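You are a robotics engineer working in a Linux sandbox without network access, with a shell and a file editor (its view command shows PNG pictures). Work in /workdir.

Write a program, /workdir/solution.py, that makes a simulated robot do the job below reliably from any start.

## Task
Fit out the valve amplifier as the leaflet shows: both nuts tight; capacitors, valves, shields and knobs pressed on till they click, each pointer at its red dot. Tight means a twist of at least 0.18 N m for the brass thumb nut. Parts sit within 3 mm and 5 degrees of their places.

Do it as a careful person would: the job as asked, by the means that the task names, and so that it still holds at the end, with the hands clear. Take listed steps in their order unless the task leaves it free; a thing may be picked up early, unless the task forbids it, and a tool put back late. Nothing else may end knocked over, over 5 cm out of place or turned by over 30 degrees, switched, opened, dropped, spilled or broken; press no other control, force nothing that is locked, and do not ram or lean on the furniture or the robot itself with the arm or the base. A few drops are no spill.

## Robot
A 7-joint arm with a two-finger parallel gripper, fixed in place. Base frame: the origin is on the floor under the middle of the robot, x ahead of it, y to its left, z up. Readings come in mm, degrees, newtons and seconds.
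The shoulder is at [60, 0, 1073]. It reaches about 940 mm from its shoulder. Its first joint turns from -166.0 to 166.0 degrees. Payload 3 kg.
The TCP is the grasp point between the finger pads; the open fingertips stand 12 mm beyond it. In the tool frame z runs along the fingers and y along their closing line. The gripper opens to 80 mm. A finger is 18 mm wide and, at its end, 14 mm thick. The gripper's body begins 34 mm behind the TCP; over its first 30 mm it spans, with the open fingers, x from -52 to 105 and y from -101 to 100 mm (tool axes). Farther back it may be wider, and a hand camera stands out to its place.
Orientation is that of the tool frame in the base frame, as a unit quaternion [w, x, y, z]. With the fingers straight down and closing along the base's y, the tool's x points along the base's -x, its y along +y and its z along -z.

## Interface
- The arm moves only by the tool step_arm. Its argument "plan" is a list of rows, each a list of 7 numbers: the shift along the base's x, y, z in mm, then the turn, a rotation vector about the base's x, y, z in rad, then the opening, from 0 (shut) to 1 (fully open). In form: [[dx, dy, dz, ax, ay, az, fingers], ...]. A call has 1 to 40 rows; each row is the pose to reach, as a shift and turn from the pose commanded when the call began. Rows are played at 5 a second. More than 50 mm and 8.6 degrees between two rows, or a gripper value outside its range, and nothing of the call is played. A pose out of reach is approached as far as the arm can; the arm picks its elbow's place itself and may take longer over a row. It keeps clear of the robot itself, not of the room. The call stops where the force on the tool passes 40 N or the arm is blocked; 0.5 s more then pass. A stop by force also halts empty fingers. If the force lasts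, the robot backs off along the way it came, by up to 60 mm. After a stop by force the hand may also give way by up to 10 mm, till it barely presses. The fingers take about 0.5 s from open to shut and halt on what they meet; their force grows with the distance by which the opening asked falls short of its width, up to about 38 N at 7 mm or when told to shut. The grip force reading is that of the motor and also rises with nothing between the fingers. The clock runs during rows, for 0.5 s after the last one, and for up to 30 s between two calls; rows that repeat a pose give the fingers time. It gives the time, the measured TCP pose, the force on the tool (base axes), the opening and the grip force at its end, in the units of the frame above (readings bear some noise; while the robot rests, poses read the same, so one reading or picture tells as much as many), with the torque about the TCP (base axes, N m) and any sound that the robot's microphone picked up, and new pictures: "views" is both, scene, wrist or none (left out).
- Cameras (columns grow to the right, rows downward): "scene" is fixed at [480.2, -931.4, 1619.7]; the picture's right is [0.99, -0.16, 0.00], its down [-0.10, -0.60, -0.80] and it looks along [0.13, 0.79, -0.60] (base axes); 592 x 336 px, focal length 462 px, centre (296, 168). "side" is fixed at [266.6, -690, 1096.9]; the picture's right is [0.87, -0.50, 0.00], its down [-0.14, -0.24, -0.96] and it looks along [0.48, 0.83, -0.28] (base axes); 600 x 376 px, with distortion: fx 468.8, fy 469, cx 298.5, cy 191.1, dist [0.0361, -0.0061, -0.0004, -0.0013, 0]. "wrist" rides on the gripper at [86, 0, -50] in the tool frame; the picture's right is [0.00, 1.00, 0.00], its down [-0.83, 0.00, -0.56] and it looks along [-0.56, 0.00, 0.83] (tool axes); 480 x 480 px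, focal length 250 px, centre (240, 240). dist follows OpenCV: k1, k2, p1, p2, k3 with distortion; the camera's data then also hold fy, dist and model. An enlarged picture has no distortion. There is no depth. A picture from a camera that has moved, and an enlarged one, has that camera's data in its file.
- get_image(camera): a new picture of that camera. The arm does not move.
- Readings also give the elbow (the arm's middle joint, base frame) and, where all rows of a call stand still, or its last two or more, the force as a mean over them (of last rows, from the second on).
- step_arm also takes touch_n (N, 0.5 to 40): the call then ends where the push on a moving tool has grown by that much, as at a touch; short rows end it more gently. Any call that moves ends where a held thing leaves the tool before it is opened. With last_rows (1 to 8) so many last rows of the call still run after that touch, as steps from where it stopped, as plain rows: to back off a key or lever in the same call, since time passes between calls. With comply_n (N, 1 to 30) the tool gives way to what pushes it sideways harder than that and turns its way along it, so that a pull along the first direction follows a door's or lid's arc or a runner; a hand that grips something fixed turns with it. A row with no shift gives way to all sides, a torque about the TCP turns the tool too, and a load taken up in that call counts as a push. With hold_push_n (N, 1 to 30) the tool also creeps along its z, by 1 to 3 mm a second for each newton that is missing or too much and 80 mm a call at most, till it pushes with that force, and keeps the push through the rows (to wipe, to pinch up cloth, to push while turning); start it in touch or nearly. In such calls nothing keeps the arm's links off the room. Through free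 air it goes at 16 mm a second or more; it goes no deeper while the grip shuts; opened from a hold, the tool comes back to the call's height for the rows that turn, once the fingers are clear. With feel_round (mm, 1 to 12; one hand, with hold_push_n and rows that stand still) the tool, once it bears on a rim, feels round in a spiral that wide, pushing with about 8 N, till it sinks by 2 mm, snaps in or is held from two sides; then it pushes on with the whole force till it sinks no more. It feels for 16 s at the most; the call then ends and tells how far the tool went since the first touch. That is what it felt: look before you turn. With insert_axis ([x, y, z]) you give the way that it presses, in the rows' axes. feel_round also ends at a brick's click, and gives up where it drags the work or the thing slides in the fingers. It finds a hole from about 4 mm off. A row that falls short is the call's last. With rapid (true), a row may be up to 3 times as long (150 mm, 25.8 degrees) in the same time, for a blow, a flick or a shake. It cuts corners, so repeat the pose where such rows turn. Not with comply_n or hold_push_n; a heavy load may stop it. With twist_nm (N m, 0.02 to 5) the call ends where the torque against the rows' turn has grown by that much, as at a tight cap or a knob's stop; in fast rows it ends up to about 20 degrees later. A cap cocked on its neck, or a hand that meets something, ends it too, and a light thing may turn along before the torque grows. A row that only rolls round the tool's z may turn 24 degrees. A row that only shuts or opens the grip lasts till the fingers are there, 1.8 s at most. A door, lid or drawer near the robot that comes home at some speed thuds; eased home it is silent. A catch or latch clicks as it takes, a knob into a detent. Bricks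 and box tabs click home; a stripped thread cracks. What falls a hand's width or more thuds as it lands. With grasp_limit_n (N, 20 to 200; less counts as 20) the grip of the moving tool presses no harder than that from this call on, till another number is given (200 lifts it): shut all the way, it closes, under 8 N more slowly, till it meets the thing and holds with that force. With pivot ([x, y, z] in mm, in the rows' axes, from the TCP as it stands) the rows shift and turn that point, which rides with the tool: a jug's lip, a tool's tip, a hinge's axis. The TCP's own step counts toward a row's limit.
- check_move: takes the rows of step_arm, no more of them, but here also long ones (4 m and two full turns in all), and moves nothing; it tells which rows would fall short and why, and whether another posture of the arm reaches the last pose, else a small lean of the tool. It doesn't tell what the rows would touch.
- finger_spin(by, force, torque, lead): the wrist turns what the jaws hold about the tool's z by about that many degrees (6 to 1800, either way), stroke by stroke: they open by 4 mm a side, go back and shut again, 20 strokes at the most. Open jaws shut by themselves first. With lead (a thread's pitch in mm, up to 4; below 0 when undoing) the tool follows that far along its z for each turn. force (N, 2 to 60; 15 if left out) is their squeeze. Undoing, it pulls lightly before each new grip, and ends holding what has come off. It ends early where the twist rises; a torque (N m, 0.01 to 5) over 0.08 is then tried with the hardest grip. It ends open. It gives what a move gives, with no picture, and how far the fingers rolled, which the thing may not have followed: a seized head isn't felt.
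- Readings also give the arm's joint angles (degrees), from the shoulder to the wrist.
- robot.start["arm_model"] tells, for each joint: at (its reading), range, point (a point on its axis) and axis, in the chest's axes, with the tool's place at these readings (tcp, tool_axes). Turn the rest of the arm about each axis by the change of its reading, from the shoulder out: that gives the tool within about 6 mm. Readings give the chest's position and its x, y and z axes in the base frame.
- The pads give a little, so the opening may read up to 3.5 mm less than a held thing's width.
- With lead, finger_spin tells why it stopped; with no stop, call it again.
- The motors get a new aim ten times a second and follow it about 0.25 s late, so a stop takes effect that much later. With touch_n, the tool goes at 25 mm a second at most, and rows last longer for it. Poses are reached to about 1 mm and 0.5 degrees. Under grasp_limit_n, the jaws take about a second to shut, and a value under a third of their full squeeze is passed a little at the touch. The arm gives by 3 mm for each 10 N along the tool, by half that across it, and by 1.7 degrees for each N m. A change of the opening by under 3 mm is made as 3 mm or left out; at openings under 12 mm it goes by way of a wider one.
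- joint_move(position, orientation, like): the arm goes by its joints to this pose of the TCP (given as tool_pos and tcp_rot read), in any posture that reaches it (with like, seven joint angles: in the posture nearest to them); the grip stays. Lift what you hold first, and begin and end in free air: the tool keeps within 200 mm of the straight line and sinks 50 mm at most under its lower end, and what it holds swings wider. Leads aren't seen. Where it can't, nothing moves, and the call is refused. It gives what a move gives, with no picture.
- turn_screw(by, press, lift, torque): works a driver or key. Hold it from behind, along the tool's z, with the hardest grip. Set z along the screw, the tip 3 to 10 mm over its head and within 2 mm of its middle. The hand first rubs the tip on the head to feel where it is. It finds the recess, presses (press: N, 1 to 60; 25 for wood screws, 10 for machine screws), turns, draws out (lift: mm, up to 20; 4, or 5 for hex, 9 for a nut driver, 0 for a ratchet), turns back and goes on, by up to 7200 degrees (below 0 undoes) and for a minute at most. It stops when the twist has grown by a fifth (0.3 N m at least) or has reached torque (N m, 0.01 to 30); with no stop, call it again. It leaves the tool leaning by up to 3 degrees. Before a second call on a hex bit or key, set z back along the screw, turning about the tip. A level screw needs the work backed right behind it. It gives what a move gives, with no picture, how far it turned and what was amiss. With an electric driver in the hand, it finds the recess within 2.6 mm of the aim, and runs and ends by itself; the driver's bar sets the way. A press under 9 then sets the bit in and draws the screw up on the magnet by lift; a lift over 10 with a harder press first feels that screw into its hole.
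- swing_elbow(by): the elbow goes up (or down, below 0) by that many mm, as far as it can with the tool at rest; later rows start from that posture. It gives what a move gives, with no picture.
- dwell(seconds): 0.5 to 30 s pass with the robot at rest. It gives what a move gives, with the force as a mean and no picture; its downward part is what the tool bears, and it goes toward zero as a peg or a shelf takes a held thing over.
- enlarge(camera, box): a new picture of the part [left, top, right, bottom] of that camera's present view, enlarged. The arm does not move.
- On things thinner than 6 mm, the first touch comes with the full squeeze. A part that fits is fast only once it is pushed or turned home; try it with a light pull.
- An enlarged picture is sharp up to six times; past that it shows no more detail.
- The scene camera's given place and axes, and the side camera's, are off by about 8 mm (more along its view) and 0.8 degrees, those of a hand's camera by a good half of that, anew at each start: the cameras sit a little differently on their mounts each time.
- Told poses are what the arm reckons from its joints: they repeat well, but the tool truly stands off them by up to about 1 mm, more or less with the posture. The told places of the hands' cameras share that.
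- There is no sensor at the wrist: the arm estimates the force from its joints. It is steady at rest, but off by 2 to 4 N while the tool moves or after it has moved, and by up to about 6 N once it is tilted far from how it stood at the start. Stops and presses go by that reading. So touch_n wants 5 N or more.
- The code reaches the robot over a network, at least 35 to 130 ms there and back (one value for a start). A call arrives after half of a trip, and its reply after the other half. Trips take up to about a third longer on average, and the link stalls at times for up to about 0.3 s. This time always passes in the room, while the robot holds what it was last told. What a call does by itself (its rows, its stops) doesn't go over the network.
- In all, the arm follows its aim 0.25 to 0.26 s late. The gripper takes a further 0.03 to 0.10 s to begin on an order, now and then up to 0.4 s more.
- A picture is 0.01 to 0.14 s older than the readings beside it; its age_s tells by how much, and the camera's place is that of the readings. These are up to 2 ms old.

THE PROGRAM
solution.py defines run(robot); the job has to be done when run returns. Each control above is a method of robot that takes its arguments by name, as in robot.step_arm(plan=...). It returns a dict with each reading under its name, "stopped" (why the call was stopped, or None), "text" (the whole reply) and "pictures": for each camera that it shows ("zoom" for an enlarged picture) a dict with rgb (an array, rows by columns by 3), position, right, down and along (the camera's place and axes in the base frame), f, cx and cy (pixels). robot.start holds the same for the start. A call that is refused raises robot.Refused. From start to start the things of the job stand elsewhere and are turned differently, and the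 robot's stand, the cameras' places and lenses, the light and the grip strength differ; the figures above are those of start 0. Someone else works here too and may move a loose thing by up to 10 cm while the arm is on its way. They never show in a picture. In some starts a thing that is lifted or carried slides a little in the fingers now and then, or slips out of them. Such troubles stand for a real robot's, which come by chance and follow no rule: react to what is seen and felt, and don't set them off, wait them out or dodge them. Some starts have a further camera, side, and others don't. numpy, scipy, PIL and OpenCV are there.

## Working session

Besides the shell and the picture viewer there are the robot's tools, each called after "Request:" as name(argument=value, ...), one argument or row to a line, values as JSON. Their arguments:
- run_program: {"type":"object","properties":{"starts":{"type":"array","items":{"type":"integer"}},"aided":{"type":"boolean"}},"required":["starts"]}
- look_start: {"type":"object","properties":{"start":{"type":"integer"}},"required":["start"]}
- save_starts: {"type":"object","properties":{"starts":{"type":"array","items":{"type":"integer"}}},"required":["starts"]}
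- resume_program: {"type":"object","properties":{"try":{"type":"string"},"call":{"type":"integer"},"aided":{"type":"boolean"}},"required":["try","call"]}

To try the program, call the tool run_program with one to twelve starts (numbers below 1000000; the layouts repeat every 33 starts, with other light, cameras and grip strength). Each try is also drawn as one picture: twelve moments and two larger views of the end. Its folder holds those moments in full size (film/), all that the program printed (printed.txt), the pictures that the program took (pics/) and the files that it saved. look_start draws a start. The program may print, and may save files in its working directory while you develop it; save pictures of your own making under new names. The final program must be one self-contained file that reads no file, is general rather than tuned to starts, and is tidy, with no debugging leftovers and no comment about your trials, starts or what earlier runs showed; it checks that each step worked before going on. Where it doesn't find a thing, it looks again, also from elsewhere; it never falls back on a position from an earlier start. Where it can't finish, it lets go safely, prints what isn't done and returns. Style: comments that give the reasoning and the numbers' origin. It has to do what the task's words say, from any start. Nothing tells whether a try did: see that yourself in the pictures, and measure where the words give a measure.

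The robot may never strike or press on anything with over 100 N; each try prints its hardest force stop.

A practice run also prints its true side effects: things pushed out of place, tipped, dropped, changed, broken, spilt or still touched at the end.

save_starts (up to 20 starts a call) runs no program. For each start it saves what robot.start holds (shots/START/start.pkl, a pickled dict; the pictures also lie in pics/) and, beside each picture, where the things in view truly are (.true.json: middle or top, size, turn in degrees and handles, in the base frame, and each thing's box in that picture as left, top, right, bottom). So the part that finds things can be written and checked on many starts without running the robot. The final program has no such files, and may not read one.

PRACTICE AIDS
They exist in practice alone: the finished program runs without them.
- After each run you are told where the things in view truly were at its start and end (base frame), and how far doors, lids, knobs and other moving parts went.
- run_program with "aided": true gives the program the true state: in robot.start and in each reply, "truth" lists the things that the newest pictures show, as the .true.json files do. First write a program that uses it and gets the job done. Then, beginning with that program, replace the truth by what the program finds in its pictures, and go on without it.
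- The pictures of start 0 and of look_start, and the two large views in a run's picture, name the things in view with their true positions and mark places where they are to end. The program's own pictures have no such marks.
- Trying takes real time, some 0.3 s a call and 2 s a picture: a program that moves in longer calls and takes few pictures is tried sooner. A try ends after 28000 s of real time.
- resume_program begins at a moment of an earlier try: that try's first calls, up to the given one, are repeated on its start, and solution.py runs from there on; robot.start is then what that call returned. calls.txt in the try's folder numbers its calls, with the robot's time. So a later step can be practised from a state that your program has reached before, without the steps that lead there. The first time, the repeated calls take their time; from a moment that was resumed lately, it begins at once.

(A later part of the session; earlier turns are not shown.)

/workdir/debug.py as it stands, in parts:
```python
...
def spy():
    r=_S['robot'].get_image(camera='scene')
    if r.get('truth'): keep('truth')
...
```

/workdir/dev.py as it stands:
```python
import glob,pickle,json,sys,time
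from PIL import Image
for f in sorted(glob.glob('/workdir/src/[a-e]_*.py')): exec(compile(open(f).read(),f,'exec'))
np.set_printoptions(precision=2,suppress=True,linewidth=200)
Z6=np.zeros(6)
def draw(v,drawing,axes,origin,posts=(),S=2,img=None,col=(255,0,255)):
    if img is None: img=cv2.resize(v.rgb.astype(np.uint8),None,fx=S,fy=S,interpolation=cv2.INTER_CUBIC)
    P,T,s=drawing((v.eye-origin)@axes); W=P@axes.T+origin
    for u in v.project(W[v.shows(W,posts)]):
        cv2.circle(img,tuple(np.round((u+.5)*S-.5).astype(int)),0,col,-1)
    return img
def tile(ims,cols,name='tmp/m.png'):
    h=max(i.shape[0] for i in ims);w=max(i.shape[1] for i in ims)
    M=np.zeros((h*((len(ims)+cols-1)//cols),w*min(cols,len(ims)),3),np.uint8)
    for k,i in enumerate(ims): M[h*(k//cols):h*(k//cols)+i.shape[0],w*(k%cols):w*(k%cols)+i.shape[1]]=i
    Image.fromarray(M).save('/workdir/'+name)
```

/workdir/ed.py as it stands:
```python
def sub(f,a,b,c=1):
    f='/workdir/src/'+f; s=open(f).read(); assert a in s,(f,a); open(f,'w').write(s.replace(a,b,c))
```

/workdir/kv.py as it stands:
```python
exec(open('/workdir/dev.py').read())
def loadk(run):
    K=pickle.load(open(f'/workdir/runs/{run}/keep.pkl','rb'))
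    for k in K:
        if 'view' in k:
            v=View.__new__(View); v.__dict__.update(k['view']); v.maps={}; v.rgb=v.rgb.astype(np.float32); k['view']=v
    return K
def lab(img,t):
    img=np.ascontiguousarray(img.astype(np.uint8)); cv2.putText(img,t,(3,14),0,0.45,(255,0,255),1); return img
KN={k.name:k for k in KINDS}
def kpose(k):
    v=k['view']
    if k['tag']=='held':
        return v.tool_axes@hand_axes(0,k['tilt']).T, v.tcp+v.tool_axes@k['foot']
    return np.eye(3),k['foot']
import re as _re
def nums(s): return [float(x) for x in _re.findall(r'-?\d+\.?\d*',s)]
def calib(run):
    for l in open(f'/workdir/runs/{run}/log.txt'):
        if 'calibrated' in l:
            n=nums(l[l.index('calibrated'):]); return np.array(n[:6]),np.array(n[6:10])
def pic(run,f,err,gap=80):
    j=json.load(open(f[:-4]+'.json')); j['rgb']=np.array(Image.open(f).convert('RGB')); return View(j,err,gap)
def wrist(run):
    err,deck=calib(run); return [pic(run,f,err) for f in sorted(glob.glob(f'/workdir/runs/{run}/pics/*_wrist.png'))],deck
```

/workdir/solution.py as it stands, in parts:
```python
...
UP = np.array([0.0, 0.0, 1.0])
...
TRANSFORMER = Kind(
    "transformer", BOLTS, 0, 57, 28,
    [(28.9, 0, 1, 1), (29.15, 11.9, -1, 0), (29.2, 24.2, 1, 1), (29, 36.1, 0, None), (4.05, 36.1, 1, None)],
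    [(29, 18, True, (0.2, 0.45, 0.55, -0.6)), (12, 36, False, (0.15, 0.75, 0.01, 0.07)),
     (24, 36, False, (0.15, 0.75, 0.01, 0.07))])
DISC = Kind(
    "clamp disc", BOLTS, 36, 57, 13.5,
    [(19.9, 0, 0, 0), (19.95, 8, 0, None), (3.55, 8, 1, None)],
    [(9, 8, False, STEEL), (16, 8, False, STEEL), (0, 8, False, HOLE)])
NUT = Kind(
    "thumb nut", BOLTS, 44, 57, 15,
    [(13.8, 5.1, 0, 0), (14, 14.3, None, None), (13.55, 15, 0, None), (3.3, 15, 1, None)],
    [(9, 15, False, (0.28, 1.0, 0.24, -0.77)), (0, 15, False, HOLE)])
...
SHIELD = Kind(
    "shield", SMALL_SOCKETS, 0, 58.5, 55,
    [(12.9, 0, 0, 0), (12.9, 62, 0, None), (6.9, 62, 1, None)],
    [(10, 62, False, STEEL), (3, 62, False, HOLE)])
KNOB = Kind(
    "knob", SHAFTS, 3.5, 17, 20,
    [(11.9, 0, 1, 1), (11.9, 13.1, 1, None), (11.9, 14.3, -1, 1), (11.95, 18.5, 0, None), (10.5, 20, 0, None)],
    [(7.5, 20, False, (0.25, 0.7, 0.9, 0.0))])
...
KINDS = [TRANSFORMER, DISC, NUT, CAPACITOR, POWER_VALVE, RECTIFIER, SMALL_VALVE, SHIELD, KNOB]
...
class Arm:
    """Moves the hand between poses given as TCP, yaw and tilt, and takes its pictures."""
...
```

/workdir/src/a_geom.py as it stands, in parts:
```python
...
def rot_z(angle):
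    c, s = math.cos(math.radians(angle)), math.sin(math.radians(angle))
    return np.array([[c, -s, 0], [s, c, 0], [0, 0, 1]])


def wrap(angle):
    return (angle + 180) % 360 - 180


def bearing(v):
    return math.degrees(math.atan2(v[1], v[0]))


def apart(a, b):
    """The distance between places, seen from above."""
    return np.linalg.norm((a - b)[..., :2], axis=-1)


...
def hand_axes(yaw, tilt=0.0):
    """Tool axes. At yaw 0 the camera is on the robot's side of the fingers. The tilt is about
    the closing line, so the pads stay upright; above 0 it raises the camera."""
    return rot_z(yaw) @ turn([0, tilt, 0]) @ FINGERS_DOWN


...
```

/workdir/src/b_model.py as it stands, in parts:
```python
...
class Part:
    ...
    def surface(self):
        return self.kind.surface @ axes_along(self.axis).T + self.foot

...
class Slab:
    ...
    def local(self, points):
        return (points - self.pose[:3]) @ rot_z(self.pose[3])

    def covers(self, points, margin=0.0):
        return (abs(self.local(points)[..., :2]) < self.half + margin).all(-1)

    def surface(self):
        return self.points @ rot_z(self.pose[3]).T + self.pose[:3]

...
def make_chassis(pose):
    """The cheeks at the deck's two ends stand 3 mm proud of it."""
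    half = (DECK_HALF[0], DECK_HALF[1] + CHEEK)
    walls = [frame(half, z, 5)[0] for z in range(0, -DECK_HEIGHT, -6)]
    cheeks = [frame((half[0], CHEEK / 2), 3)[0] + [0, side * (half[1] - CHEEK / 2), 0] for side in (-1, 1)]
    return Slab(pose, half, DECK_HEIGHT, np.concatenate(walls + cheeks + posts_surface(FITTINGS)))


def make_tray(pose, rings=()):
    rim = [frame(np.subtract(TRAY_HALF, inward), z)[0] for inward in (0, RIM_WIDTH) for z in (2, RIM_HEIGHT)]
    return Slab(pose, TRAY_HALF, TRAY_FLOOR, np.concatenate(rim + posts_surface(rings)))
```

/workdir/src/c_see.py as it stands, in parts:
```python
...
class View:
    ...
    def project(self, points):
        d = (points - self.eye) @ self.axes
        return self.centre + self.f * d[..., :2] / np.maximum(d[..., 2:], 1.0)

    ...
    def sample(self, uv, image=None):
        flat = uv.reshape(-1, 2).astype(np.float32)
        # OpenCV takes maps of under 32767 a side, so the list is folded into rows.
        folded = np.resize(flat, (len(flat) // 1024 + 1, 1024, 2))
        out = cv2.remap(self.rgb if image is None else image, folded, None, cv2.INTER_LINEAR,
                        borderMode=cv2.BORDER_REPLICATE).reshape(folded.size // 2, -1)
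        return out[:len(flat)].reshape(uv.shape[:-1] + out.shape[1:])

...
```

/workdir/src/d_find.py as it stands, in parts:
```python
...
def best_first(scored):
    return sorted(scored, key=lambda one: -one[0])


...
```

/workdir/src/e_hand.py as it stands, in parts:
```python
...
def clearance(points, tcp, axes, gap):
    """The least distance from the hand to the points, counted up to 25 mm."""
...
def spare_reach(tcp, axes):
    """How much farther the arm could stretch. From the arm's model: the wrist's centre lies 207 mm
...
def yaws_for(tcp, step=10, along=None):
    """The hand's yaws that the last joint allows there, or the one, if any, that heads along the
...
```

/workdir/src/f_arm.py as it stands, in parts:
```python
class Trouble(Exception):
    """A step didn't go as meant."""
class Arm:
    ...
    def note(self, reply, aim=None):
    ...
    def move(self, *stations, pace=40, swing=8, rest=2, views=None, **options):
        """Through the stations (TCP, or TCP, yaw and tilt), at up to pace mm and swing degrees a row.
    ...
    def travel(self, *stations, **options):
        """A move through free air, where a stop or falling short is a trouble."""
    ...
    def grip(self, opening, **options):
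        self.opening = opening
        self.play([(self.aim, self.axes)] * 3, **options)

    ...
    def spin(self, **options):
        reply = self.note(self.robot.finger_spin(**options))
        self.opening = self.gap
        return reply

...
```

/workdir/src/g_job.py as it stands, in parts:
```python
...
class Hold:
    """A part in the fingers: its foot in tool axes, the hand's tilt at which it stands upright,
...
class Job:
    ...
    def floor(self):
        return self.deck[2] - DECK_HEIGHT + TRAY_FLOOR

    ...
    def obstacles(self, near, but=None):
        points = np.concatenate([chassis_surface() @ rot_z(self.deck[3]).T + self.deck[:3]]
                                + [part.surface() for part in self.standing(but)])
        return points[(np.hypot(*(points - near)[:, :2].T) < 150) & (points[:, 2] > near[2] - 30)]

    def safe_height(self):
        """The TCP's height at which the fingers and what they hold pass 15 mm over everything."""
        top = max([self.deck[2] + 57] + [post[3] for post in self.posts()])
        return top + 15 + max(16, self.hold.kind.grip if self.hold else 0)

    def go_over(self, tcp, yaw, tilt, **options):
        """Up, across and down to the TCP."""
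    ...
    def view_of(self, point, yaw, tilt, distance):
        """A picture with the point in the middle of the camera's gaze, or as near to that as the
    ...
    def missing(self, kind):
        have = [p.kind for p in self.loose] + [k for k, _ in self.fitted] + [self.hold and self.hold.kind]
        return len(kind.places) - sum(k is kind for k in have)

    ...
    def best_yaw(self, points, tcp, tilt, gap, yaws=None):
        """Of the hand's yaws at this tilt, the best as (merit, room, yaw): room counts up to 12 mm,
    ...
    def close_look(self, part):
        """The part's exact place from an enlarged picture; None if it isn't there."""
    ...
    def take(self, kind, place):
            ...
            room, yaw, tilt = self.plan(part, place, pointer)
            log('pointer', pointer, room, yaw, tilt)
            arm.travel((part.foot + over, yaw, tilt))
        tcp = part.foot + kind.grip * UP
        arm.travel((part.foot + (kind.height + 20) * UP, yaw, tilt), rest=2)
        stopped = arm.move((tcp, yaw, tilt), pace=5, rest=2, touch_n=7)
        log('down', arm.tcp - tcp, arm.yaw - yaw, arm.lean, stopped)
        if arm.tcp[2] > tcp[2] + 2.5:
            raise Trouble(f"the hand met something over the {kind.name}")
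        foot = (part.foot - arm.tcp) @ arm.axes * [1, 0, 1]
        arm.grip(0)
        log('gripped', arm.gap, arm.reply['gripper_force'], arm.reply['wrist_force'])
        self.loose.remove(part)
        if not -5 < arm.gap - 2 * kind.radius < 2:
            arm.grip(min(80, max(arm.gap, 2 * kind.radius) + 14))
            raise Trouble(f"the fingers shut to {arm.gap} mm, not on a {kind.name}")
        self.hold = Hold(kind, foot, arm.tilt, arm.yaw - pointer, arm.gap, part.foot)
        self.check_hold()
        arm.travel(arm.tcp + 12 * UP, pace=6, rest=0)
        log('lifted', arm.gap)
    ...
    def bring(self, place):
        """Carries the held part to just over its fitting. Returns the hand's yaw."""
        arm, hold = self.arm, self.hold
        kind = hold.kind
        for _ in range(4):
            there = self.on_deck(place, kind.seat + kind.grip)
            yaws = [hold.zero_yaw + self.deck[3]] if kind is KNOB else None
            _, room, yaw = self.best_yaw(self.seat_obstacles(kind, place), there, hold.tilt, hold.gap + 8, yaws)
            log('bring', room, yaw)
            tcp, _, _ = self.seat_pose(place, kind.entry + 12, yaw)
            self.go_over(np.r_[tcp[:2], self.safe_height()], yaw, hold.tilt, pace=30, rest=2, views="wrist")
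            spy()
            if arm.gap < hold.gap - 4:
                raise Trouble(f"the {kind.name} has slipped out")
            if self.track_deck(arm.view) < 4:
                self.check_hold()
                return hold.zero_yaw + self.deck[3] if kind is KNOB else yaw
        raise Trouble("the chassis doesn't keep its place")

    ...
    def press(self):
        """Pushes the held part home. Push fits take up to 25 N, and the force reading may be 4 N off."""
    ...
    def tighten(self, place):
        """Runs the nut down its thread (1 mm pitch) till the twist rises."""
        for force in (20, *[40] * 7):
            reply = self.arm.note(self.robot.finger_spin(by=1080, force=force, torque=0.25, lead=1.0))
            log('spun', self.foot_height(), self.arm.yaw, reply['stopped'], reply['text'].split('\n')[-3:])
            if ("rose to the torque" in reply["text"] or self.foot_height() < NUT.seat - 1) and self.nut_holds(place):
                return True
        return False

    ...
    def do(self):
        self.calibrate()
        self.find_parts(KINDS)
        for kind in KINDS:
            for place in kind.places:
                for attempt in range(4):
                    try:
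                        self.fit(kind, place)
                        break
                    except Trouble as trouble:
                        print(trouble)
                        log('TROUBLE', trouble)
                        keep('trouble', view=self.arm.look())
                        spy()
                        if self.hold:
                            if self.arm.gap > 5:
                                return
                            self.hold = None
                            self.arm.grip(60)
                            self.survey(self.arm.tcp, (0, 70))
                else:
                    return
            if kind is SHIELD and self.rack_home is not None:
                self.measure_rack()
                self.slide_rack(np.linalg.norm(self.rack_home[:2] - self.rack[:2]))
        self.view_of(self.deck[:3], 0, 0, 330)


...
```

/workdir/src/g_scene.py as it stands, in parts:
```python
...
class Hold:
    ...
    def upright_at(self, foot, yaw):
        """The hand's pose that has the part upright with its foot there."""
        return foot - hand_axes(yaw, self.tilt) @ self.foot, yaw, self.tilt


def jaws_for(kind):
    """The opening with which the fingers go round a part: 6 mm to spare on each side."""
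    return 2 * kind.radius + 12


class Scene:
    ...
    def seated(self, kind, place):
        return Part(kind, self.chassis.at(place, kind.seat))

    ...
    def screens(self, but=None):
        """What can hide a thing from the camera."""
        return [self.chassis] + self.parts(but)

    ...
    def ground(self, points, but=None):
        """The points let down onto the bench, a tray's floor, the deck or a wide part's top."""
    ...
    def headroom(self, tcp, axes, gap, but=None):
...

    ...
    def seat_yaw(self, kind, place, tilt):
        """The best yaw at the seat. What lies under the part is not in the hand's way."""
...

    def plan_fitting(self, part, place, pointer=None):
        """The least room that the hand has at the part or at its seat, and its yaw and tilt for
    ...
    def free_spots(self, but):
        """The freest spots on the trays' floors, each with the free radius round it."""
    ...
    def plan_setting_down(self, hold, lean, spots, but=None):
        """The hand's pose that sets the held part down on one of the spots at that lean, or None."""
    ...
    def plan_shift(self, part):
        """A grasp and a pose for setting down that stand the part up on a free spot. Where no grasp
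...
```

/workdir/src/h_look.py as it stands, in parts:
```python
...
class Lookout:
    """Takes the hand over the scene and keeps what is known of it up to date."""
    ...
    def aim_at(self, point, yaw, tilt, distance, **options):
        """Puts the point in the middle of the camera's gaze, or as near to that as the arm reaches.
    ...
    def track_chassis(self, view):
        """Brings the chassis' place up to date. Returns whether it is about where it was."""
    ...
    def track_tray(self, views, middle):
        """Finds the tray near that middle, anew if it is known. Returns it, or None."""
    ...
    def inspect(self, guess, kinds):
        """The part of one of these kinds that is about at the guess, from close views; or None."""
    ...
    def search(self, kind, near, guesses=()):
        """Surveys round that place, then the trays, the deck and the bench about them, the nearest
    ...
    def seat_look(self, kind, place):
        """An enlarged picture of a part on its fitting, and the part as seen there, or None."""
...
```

View /workdir/tmp/m.png

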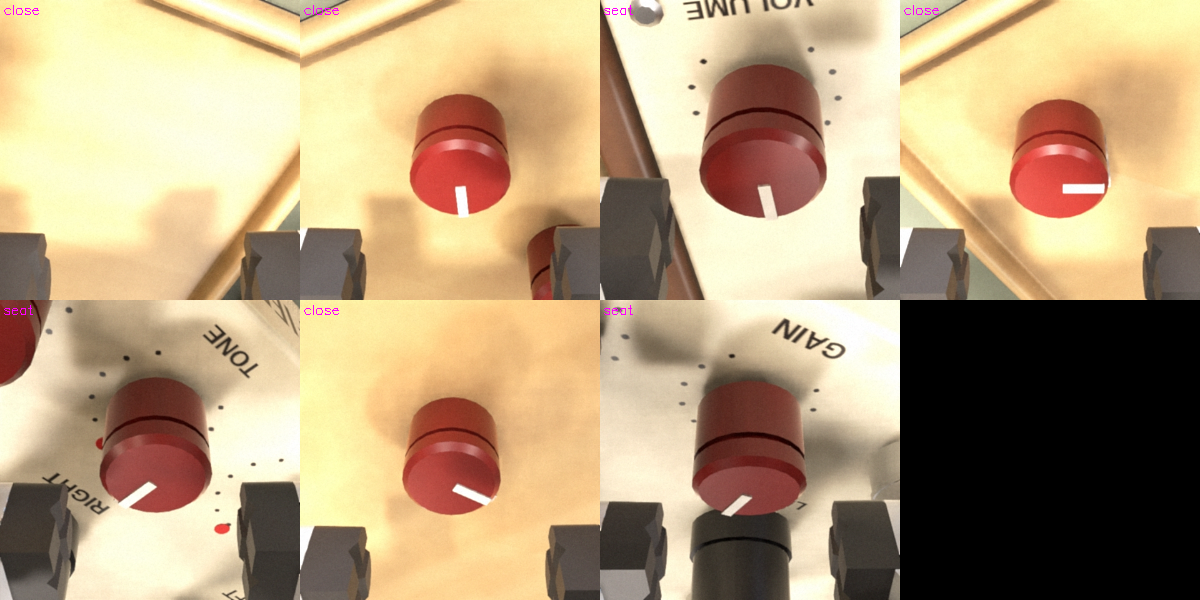

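```bash
cd /workdir; cat >> src/d_find.py <<'E'


def find_pointer(view, foot):
    """The bearing of the white bar on a knob's top. The bar is raised, so it is seen shifted from
    the knob's middle; its direction is taken from its own middle line."""
    radii = np.linspace(4.8, 9.4, 16)

    def light(angle, across):
        points = np.dstack(np.broadcast_arrays(radii[:, None], across, KNOB.height + 0.5))
        # The knob is red, so the bar stands out best in green and blue.
        return view.sample(view.project(foot + points @ rot_z(angle).T))[..., 1:].mean(2)

    angle = max(range(0, 360, 3), key=lambda angle: light(angle, np.linspace(-1, 1, 5)).mean())
    across = np.linspace(-2.8, 2.8, 57)
    for _ in range(3):
        strip = light(angle, across)
        dark, bright = np.percentile(strip, (15, 90))
        weight = np.clip((strip - dark) / (bright - dark + 1e-6), 0.35, 0.65) - 0.3499
        angle += math.degrees(math.atan(np.polyfit(radii, weight @ across / weight.sum(1), 1)[0]))
    return wrap(angle)
E
git mv 2>/dev/null; rm src/g_job.py; cat > src/i_job.py <<'E'


# ---------------------------------------------------------------------------------------------
# The job
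# ---------------------------------------------------------------------------------------------

# Push fits take up to 25 N, and the force reading may be 4 N off.
PUSH = 30
# The nuts need 0.18 N m; the margin covers the noise of the twist's reading.
TWIST = 0.25
# Parts are carried slowly (mm and degrees a row), so that one that slips is not flung.
CARRY = dict(pace=15, swing=5)


class Job:
    def __init__(self, robot):
        self.arm = Arm(robot)
        self.scene = Scene()
        self.lookout = Lookout(self.arm, self.scene)
        self.held_gap = None
        self.doubt = None
        self.drawn_tray = None

    # ----- the fingers -----

    def grasp(self, part, tcp, yaw, tilt):
        """From above the part, goes down round it and shuts the fingers."""
        arm, scene, kind = self.arm, self.scene, part.kind
        top = part.surface()[:, 2].max()
        arm.travel((tcp * FLAT + max(top + 20, tcp[2] + 5) * UP, yaw, tilt), pace=20, rest=1)
        arm.move((tcp, yaw, tilt), pace=5, touch_n=7)
        log('down', arm.tcp - tcp, arm.reply['stopped'])
        if arm.tcp[2] > tcp[2] + 2.5:
            raise Trouble(f"the hand met something over the {kind.name}")
        # The shield's wall is thin and gives in a hard grip.
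        arm.grip(0, grasp_limit_n=20 if kind is SHIELD else 200)
        log('gripped', arm.gap, arm.reply['gripper_force'], arm.reply['wrist_force'])
        # The pads give by up to 3.5 mm, and some parts are narrower here than at their widest.
        if not -8 < arm.gap - 2 * kind.radius < 2:
            gap = arm.gap
            arm.grip(max(gap + 6, jaws_for(kind)))
            raise Trouble(f"the fingers shut to {gap} mm, not on a {kind.name}")
        scene.loose.remove(part)
        scene.hold, self.held_gap, arm.clicked = Hold.of(part, tcp, yaw, tilt), arm.gap, False

    def check_hold(self):
        if self.arm.gap < self.held_gap - 6:
            raise Trouble(f"the {self.scene.hold.kind.name} has slipped out")

    def carry(self, tcp, yaw, tilt, **options):
        """Lifts the held part and takes it to high over that pose."""
        high = self.scene.safe_height(np.linspace(self.arm.lean[1], tilt, 5))
        self.lookout.go_over(tcp * FLAT + high * UP, yaw, tilt, **CARRY, **options)
        self.check_hold()

    def let_go(self):
        """Opens and rises, carefully till the fingers are clear. Returns the part as it was left."""
        arm, scene = self.arm, self.scene
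        part, scene.hold = scene.hold.part(arm.tcp, arm.axes), None
        self.doubt = part
        arm.grip(jaws_for(part.kind) - 2)
        clear = part.surface()[:, 2].max() + 18
        if arm.move(arm.aim * FLAT + max(clear, arm.aim[2] + 10) * UP, pace=5, touch_n=8):
            log('caught', arm.gap, arm.reply['wrist_force'], arm.tcp)
            arm.grip(jaws_for(part.kind) + 8)
        arm.travel(arm.aim * FLAT + (clear + 10) * UP, pace=15)
        return part

    def set_down(self, tcp, yaw, tilt):
        """Sets the held part down in a tray and looks at how it has come to rest."""
        arm, scene = self.arm, self.scene
        self.carry(tcp, yaw, tilt)
        arm.travel((tcp + 10 * UP, yaw, tilt), **CARRY)
        # The part may have slid in the fingers, so the floor is felt for.
        spare = scene.headroom(tcp, hand_axes(yaw, tilt), jaws_for(scene.hold.kind)) - 1
        if arm.move(tcp - min(3, spare) * UP, pace=2, touch_n=5):
            arm.move(arm.aim + 0.5 * UP)
        log('set down', arm.tcp - tcp, arm.reply['wrist_force'], spare)
        self.check_hold()
        part = self.let_go()
        if part.lean < 20:
            part = Part(part.kind, scene.ground(part.foot))
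        seen = self.lookout.inspect(part, [part.kind])
        if not seen:
            raise Trouble(f"the {part.kind.name} didn't stay where it was put")
        scene.loose.append(seen)
        self.doubt = None

    # ----- getting at a part -----

    def shift(self, part):
        """Moves a part that has fallen over or is hemmed in to a free spot, upright if that can be
        done in one go; or, if it can't be taken, the nearest of its neighbours that can."""
        near = [other for other in self.scene.loose if apart(other.middle, part.middle) < 140]
        for one in sorted(near, key=lambda other: apart(other.middle, part.middle)):
            plan = self.scene.plan_shift(one)
            log('shift', one.kind.name, one.middle, one.lean, bearing(one.axis), plan)
            if plan:
                (tcp, yaw, tilt), there = plan
                self.doubt, self.arm.opening = one, jaws_for(one.kind)
                self.lookout.go_over(tcp * FLAT + self.scene.safe_height([tilt]) * UP, yaw, tilt)
                self.grasp(one, tcp, yaw, tilt)
                self.set_down(*there)
                return
        raise Trouble(f"there is no way to take the {part.kind.name}")

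    def slide_tray(self, tray, distance):
        """Pinches the tray's near rim and slides it by so much along its own x."""
        arm, scene, lookout = self.arm, self.scene, self.lookout
        self.find_tray_again(tray)
        yaw, options = tray.pose[3] + 90, []
        for y in range(-40, 41, 4):
            # The fingertips end 2.5 mm over the tray's floor.
            tcp = tray.at((RIM_WIDTH / 2 - TRAY_HALF[0], y), 14.5)
            points = np.concatenate([thing.surface() for thing in scene.screens()])
            options.append((min(clearance(points, tcp, hand_axes(yaw), 22), 8) - abs(y) / 50, tcp))
        room, tcp = best_first(options)[0]
        log('pinch', room, tcp)
        if room < 0:
            raise Trouble("there is no room to take hold of the tray")
        arm.opening = 22
        lookout.go_over(tcp + 22 * UP, yaw, 0, pace=20)
        if arm.move((tcp, yaw, 0), pace=5, touch_n=6):
            raise Trouble("the hand met something over the tray's rim")
        arm.grip(0, grasp_limit_n=200)
        log('pinched', arm.gap)
        if abs(arm.gap - RIM_WIDTH) < 3:
            arm.move(tcp + rot_z(tray.pose[3]) @ [distance, 0, 0], pace=5, touch_n=20)
        shift = (arm.aim - tcp) * FLAT
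        arm.grip(20)
        arm.travel(arm.aim + 30 * UP, pace=8)
        for part in scene.loose:
            if tray.covers(part.middle):
                part.foot = part.foot + shift
        tray.pose[:3] += shift

    def find_tray_again(self, tray):
        views = [self.lookout.view_of(tray.pose[:3], yaw, 0, 330) for yaw in (-30, 60)]
        if self.lookout.track_tray(views, tray.pose[:3]) is not tray:
            raise Trouble("a tray is not where it was")

    def draw_within_reach(self, part):
        """A tray's far corner may lie beyond a hand that leans by 20 degrees; then the tray is drawn
        nearer, as far as needed. Returns whether it was."""
        for tray in self.scene.trays:
            if tray.covers(part.foot):
                tcp, away = part.at(part.kind.grip), rot_z(tray.pose[3])[:, 0]
                axes = hand_axes(tray.pose[3] + 20, -20)
                distance = next((d for d in range(0, 80, 5) if spare_reach(tcp - d * away, axes) > 2), 80)
                if distance:
                    self.drawn_tray = self.drawn_tray or (tray, tray.pose.copy())
                    self.slide_tray(tray, -max(distance, 20))
                    return True
        return False

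    def put_tray_back(self):
        tray, home = self.drawn_tray
        while apart(tray.pose, home) > 10:
            self.slide_tray(tray, tray.local(home[:3])[0])
            self.find_tray_again(tray)

    def choose(self, kind, place):
        """A part of this kind that stands where the hand can take it, and the hand's yaw and tilt.
        One that lies on the deck comes first, as it may be in the way; then the nearest."""
        scene = self.scene
        for _ in range(12):
            part = min((part for part in scene.loose if part.kind is kind), key=lambda part: (
                not scene.chassis.covers(part.middle), not part.upright, apart(part.middle, scene.chassis.pose[:3])))
            if part.upright:
                room, yaw, tilt = scene.plan_fitting(part, place)
                log('plan', kind.name, room, yaw, tilt)
                if (room < 6 or abs(tilt) > 20) and self.draw_within_reach(part):
                    continue
                if room > 0.5:
                    return part, yaw, tilt
            self.shift(part)
        raise Trouble(f"the {kind.name} can't be got at")

    def take(self, kind, place):
        """Takes a part of this kind. Returns the hand's yaw, counted from the chassis', at which it
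        has to be fitted, or None where any will do."""
        arm, scene, lookout = self.arm, self.scene, self.lookout
        part, yaw, tilt = self.choose(kind, place)
        self.doubt, arm.opening = part, jaws_for(kind)
        lookout.go_over(part.at(kind.height + 30), yaw, tilt)
        spy()
        view = lookout.close_look(part)
        pointer = None
        if kind is KNOB:
            pointer = find_pointer(view, part.foot)
            room, yaw, tilt = scene.plan_fitting(part, place, pointer)
            log('pointer', pointer, room, yaw, tilt)
            if room < 0.5:
                self.shift(part)
                return self.take(kind, place)
            lookout.go_over(part.at(kind.height + 30), yaw, tilt)
            pointer = find_pointer(lookout.close_look(part), part.foot)
            log('pointer again', pointer)
        self.grasp(part, part.at(kind.grip), yaw, tilt)
        return None if pointer is None else yaw - pointer

    # ----- fitting -----

    def bring(self, place, keyed_yaw):
        """Carries the held part to just over its fitting."""
        arm, scene = self.arm, self.scene
        hold, kind = scene.hold, scene.hold.kind
        for _ in range(4):
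            _, room, yaw = scene.seat_yaw(kind, place, hold.tilt)
            log('bring', room, yaw, keyed_yaw)
            if keyed_yaw is not None:
                yaw += wrap(keyed_yaw + scene.chassis.pose[3] - yaw)
            self.carry(*hold.upright_at(scene.chassis.at(place), yaw), views="wrist")
            spy()
            if self.lookout.track_chassis(arm.view):
                arm.travel(hold.upright_at(scene.chassis.at(place, kind.entry + 7), yaw), **CARRY)
                self.check_hold()
                return
        raise Trouble("the chassis doesn't keep its place")

    def foot_height(self, tcp):
        return self.scene.hold.part(tcp, self.arm.axes).foot[2] - self.scene.chassis.pose[2]

    def lower(self):
        """Lowers the held part till it bears. Returns its foot's height over the deck."""
        arm = self.arm
        arm.move(arm.aim - (self.foot_height(arm.aim) - self.scene.hold.kind.seat + 3) * UP, pace=4, touch_n=6)
        self.check_hold()
        log('lowered', self.foot_height(arm.tcp), arm.reply['wrist_force'], arm.reply['stopped'], arm.clicked)
        return self.foot_height(arm.tcp)

    def put_on(self, place):
        """Puts the held part on its fitting, feeling for the way in where it meets a rim."""
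        arm, kind = self.arm, self.scene.hold.kind
        height = self.lower()
        if kind in (TRANSFORMER, DISC, NUT):
            if height > kind.entry - 3:
                arm.press(10, feel_round=3)
                log('felt', self.foot_height(arm.tcp), arm.reply['text'].split('\n')[-3:])
                height = self.lower()
        else:
            for options in (dict(feel_round=2), {}, dict(feel_round=3)):
                if not arm.clicked:
                    height = self.foot_height(arm.press(PUSH, **options))
                    log('pressed', options, height, arm.clicked, arm.reply['wrist_force'], arm.reply['text'].split('\n')[-4:])
                    self.check_hold()
        if not arm.clicked and height > kind.entry - 3:
            raise Trouble(f"the {kind.name} doesn't go onto its fitting")

    def press_top(self, part):
        """Pushes a part home with the shut fingertips, which leave it free to right itself.
        Returns whether it is home."""
        arm, kind = self.arm, part.kind
        top = part.at(kind.height + 12)
        _, _, yaw = self.scene.best_yaw(self.scene.obstacles(top, part), top, 0, 0, yaws_for(top))
        arm.opening, arm.clicked = 0, False
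        self.lookout.go_over(top + 8 * UP, yaw, 0)
        arm.move(top - 10 * UP, pace=3, touch_n=6)
        height = arm.press(PUSH)[2] - 12 - kind.height - self.scene.chassis.pose[2]
        log('pressed top', height, arm.clicked)
        arm.travel(top + 18 * UP, pace=15)
        return arm.clicked or height < kind.seat + 1

    def tighten(self):
        """Runs the nut down its thread of 1 mm pitch, with a light grip till the thread has caught.
        It is tight when the twist rises to the mark twice running."""
        rises = 0
        for force in (20, *[40] * 7):
            reply = self.arm.spin(by=1080, force=force, torque=TWIST, lead=1.0)
            log('spun', self.arm.tcp[2] - self.scene.chassis.pose[2], self.arm.yaw, reply['stopped'], reply['text'].split('\n')[-3:])
            rises = rises + 1 if "rose to the torque" in reply["text"] else 0
            if rises == 2:
                return
        raise Trouble("the thumb nut doesn't get tight")

    def set_pointer(self, place):
        """Looks at a fitted knob's pointer, and turns the knob if that is off its red dot."""
        arm, scene = self.arm, self.scene
        for _ in range(3):
            view, seen = self.lookout.seat_look(KNOB, place)
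            knob = seen or scene.seated(KNOB, place)
            off = wrap(find_pointer(view, knob.foot) - scene.chassis.pose[3])
            log('pointer off', off)
            if abs(off) < 3:
                return
            over, yaw, tilt = arm.aim, arm.yaw, arm.lean[1]
            tcp = scene.chassis.at(place, KNOB.seat + KNOB.grip)
            arm.move((tcp, yaw, tilt), pace=5, touch_n=7)
            arm.grip(0)
            arm.move((tcp, yaw - np.clip(off, -15, 15), tilt), swing=2, twist_nm=0.3)
            arm.grip(jaws_for(KNOB) - 2)
            arm.travel(arm.aim + 10 * UP, (over, yaw, tilt), pace=10)
        raise Trouble("a knob's pointer is off its red dot")

    def begun(self, kind, place):
        """A part that is on this fitting already, though not known to be home."""
        seat = self.scene.seated(kind, place)
        return next((part for part in self.scene.loose if part.kind is kind and part.upright
                     and apart(part.foot, seat.foot) < 2.5 and part.foot[2] - seat.foot[2] < kind.entry - kind.seat - 3), None)

    def fit(self, kind, place):
        arm, scene, lookout = self.arm, self.scene, self.lookout
        part = self.doubt = self.begun(kind, place)
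        if part is None or kind is NUT:
            if part is None:
                self.bring(place, self.take(kind, place))
                self.put_on(place)
            else:
                _, _, yaw = scene.seat_yaw(kind, place, 0)
                arm.opening = jaws_for(kind)
                lookout.go_over(part.at(kind.height + 30), yaw, 0)
                self.grasp(part, part.at(kind.grip), yaw, 0)
            if kind is NUT:
                try:
                    self.tighten()
                finally:
                    part = self.let_go()
            else:
                part = self.let_go()
        else:
            scene.loose.remove(part)
            arm.clicked = False
            lookout.go_over(part.at(kind.height + 30), scene.seat_yaw(kind, place, 0)[2], 0)
        if kind in (TRANSFORMER, DISC, NUT):
            _, seen = lookout.seat_look(kind, place)
            home = seen and abs(seen.foot[2] - scene.seated(kind, place).foot[2]) < 2
        else:
            lookout.seat_look(kind, place)  #DEV
            home = arm.clicked or self.press_top(Part(kind, scene.chassis.at(place) * FLAT + part.foot[2] * UP))
        if not home:
            raise Trouble(f"the {kind.name} is not home")
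        if kind is KNOB:
            self.set_pointer(place)
        scene.fitted.append((kind, place))
        self.doubt = None
        log('DONE', kind.name, place)

    # ----- the whole -----

    def put_aside(self):
        """Empties the hand, into a tray if it still holds its part."""
        arm, scene = self.arm, self.scene
        if scene.hold and arm.gap < self.held_gap - 6:
            self.doubt, scene.hold = scene.hold.part(arm.tcp, arm.axes), None
            self.doubt = Part(self.doubt.kind, scene.ground(self.doubt.foot))
        if scene.hold:
            spots = scene.free_spots(None)
            pose = next(filter(None, (scene.plan_setting_down(scene.hold, lean, spots)
                                      for lean in (0, 6, 12, 90, -90, 100))), None)
            if pose is None:
                raise Trouble(f"there is no free spot for the {scene.hold.kind.name}")
            self.set_down(*pose)

    def recover(self, kind):
        """Gets the hand empty and finds again what a trouble has left in doubt."""
        self.put_aside()
        doubt, self.doubt = self.doubt, None
        if doubt:
            if doubt in self.scene.loose:
                self.scene.loose.remove(doubt)
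            self.lookout.search(doubt.kind, doubt.middle, [doubt])
        if self.scene.missing(kind) > 0:
            self.lookout.search(kind, self.scene.chassis.at(TRAY_SIDES[kind in (TRANSFORMER, DISC, NUT, KNOB)]))

    def insist(self, step, *arguments):
        """Tries a step till it works, ten times at the most."""
        for tries_left in range(9, -1, -1):
            try:
                return step(*arguments)
            except (Trouble, self.arm.robot.Refused) as trouble:
                print(f"Trouble: {trouble}.")
                log('TROUBLE', trouble)
                if not tries_left:
                    raise

    def step(self, kind, place):
        self.recover(kind)
        self.fit(kind, place)

    def do(self):
        self.insist(self.lookout.calibrate)
        self.insist(self.lookout.take_stock)
        for kind in KINDS:
            for place in kind.places:
                checkpoint(self)
                self.insist(self.step, kind, place)
        if self.drawn_tray:
            self.insist(self.put_tray_back)

    def stand_clear(self):
        self.put_aside()
        self.lookout.aim_at(self.scene.chassis.pose[:3], 0, 0, 380)


def run(robot):
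    job = Job(robot)
    for step in (job.do, job.stand_clear):
        try:
            step()
        except (Trouble, robot.Refused) as trouble:
            print(f"Given up: {trouble}.")
    left = [kind.name for kind in KINDS for place in kind.places if (kind, place) not in job.scene.fitted]
    print("Not fitted: " + ", ".join(left) + "." if left else "The amplifier is fitted out.")
E
cat >> debug.py <<'E'
_CP={}
def checkpoint(job):
    sc=job.scene
    _CP[_S['n']]=dict(mount=job.arm.mount_error,white=job.lookout.white,chassis=sc.chassis.pose,trays=[t.pose.copy() for t in sc.trays],
        loose=[(p.kind.name,p.foot,p.axis) for p in sc.loose],fitted=[(k.name,p) for k,p in sc.fitted],
        drawn=job.drawn_tray and (sc.trays.index(job.drawn_tray[0]),job.drawn_tray[1]),offsets=job.arm.offsets)
    pickle.dump(_CP,open('cp.pkl','wb'))
def restore(robot,c):
    job=Job(robot); sc=job.scene; KN={k.name:k for k in KINDS}; A=np.array
    job.arm.mount_error=A(c['mount']); job.lookout.white=A(c['white'],np.float32); sc.chassis=make_chassis(c['chassis'])
    sc.trays=[make_tray(p,RINGS*bool(p[1]>c['chassis'][1])) for p in c['trays']]
    sc.loose=[Part(KN[k],A(f),A(a)) for k,f,a in c['loose']]; sc.fitted=[(KN[k],tuple(p)) for k,p in c['fitted']]
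    job.drawn_tray=c['drawn'] and (sc.trays[c['drawn'][0]],A(c['drawn'][1])); job.arm.offsets=[A(o) for o in c['offsets']]
    job.arm.note(robot.get_image(camera='wrist')); return job
E
python3 - <<'E'
import sys; sys.path.insert(0,'/workdir')
from ed import sub
sub('i_job.py','''            for place in kind.places:
                checkpoint(self)
''','''            for place in kind.places:
                if (kind, place) in self.scene.fitted: continue  #DEV
                checkpoint(self)
''')
sub('i_job.py','''        self.insist(self.lookout.calibrate)
        self.insist(self.lookout.take_stock)
''','''        self.insist(self.lookout.calibrate)
        self.insist(self.lookout.take_stock)
        self.do_rest()  #DEV

    def do_rest(self):  #DEV
''')
E
sed -i 's/\[a-e\]_/[a-i]_/' dev.py; cat >> dev.py <<'E'
def log(*a): pass
def keep(*a,**k): pass
E
sh build.sh; cat > tmp/k1.py <<'E'
exec(open('/workdir/kv.py').read())
err,deck=calib('017_start2')
for k in loadk('017_start2'):
    if k.get('kind')=='knob' and k['tag'] in('close','seat'): print(k['tag'],find_pointer(k['view'],k['foot'])-deck[3]*(k['tag']=='seat'))
E
python3 tmp/k1.py; grep pointer runs/017_start2/log.txt
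```

```text
close -37.57459806022922
close -21.55708134517704
seat 0.8916754957304659
close 58.835057182782464
seat 4.749939163615251
close 26.671112282911167
seat 2.6014600034900877
 390   1025 pointer -21.65 13.79 -29.35 0
 410   1058 pointer 55.61 9.31 102.52 0
 430   1098 pointer 24.54 5.19 56.51 -15
```

Request:
run_program(
  starts=[1],
  aided=true,
)

```text
start 1: the program crashed; ended at 818 s after 210 calls; force stops 0; side effects: none; picture: runs/023_start1/film.png
truly, at the start (base frame, mm): amplifier chassis middle [612.0, 171.0, 794.0], turned -90.0 degrees; ring transformer middle [698.0, -94.0, 763.0], turned -83.0 degrees; clamp disc middle [618.0, -103.0, 749.0], turned -83.0 degrees; ring transformer middle [710.0, -197.0, 763.0], turned -83.0 degrees; clamp disc middle [630.0, -206.0, 749.0], turned -83.0 degrees; small valve middle [567.0, 548.0, 773.0], turned -89.0 degrees; valve shield middle [499.0, 547.0, 776.0], turned -89.0 degrees; small valve middle [568.0, 476.0, 773.0], turned -89.0 degrees; valve shield middle [500.0, 475.0, 776.0], turned -89.0 degrees; small valve middle [570.0, 404.0, 773.0], turned -89.0 degrees; valve shield middle [502.0, 403.0, 776.0], turned -89.0 degrees; rectifier valve middle [635.0, 549.0, 791.0], turned -89.0 degrees; power valve middle [636.0, 477.0, 786.0], turned -89.0 degrees; power valve middle [638.0, 405.0, 786.0], turned -89.0 degrees; can capacitor middle [703.0, 551.0, 770.0], turned -89.0 degrees; can capacitor middle [706.0, 407.0, 770.0], turned -89.0 degrees
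truly, at the end (base frame, mm): amplifier chassis middle [611.0, 171.0, 794.0], turned -90.0 degrees; ring transformer middle [671.0, 55.0, 810.0], turned -60.0 degrees; clamp disc middle [671.0, 55.0, 832.0], turned -118.0 degrees; ring transformer middle [672.0, 285.0, 810.0], turned -32.0 degrees; clamp disc middle [673.0, 285.0, 832.0], turned -29.0 degrees; small valve middle [567.0, 548.0, 773.0], turned -89.0 degrees; valve shield middle [499.0, 547.0, 776.0], turned -89.0 degrees; small valve middle [568.0, 476.0, 773.0], turned -89.0 degrees; valve shield middle [500.0, 475.0, 776.0], turned -89.0 degrees; small valve middle [545.0, 190.0, 822.0], turned -135.0 degrees; valve shield middle [502.0, 403.0, 776.0], turned -89.0 degrees; rectifier valve middle [608.0, 246.0, 840.0], turned -109.0 degrees; power valve middle [607.0, 171.0, 835.0], turned -113.0 degrees; power valve middle [607.0, 96.0, 835.0], turned -125.0 degrees; can capacitor middle [676.0, 200.0, 817.0], turned -72.0 degrees; can capacitor middle [675.0, 140.0, 817.0], turned -87.0 degrees
^^^^^^^^^^^
                             for kind in kinds)[0]
                             ^^^^^^^^^^^^^^^^^^
  File "solution.py", line 668, in best_first
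    return sorted(scored, key=lambda one: -one[0])
  File "solution.py", line 1357, in <genexpr>
    score, part = best_first(refine(views, self.white, Part.round(kind, guess.middle, guess.axis), scene.screens())
                             ~~~~~~^^^^^^^^^^^^^^^^^^^^^^^^^^^^^^^^^^^^^^^^^^^^^^^^^^^^^^^^^^^^^^^^^^^^^^^^^^^^^^^^
  File "solution.py", line 791, in refine
    guesses = best_first(poses_near(views, white, guess, others, shift, swing, 1)[0]
                         for _, guess in guesses[:kept])
  File "solution.py", line 668, in best_first
    return sorted(scored, key=lambda one: -one[0])
  File "solution.py", line 791, in <genexpr>
    guesses = best_first(poses_near(views, white, guess, others, shift, swing, 1)[0]
                         ~~~~~~~~~~^^^^^^^^^^^^^^^^^^^^^^^^^^^^^^^^^^^^^^^^^^^^^^
  File "solution.py", line 777, in poses_near
    merit = np.sqrt(tint_match(views, white, kind, feet, axis, [])) * edge_match(
                                                                      ~~~~~~~~~~^
        views, lambda eye: kind.drawing(eye, 2 + shift), axes_along(axis), feet, shift / 2, others)
        ^^^^^^^^^^^^^^^^^^^^^^^^^^^^^^^^^^^^^^^^^^^^^^^^^^^^^^^^^^^^^^^^^^^^^^^^^^^^^^^^^^^^^^^^^^^
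  File "solution.py", line 493, in edge_match
    points, tangents, signs = drawing((view.eye - middle) @ axes)
                              ~~~~~~~^^^^^^^^^^^^^^^^^^^^^^^^^^^^
  File "solution.py", line 778, in <lambda>
    views, lambda eye: kind.drawing(eye, 2 + shift), axes_along(axis), feet, shift / 2, others)
                       ~~~~~~~~~~~~^^^^^^^^^^^^^^^^
  File "solution.py", line 159, in drawing
    return joined(outline(shape, eye, spacing) for shape in (self.shape, *self.inside))
  File "solution.py", line 484, in joined
    return tuple(np.concatenate(column) for column in zip(*outlines))
                                                      ~~~^^^^^^^^^^^
  File "solution.py", line 159, in <genexpr>
    return joined(outline(shape, eye, spacing) for shape in (self.shape, *self.inside))
                  ~~~~~~~^^^^^^^^^^^^^^^^^^^^^
  File "solution.py", line 474, in outline
    points, tangents, signs = np.concatenate(points), np.concatenate(tangents), np.concatenate(signs)
                              ~~~~~~~~~~~~~~^^^^^^^^
ValueError: need at least one array to concatenate
```

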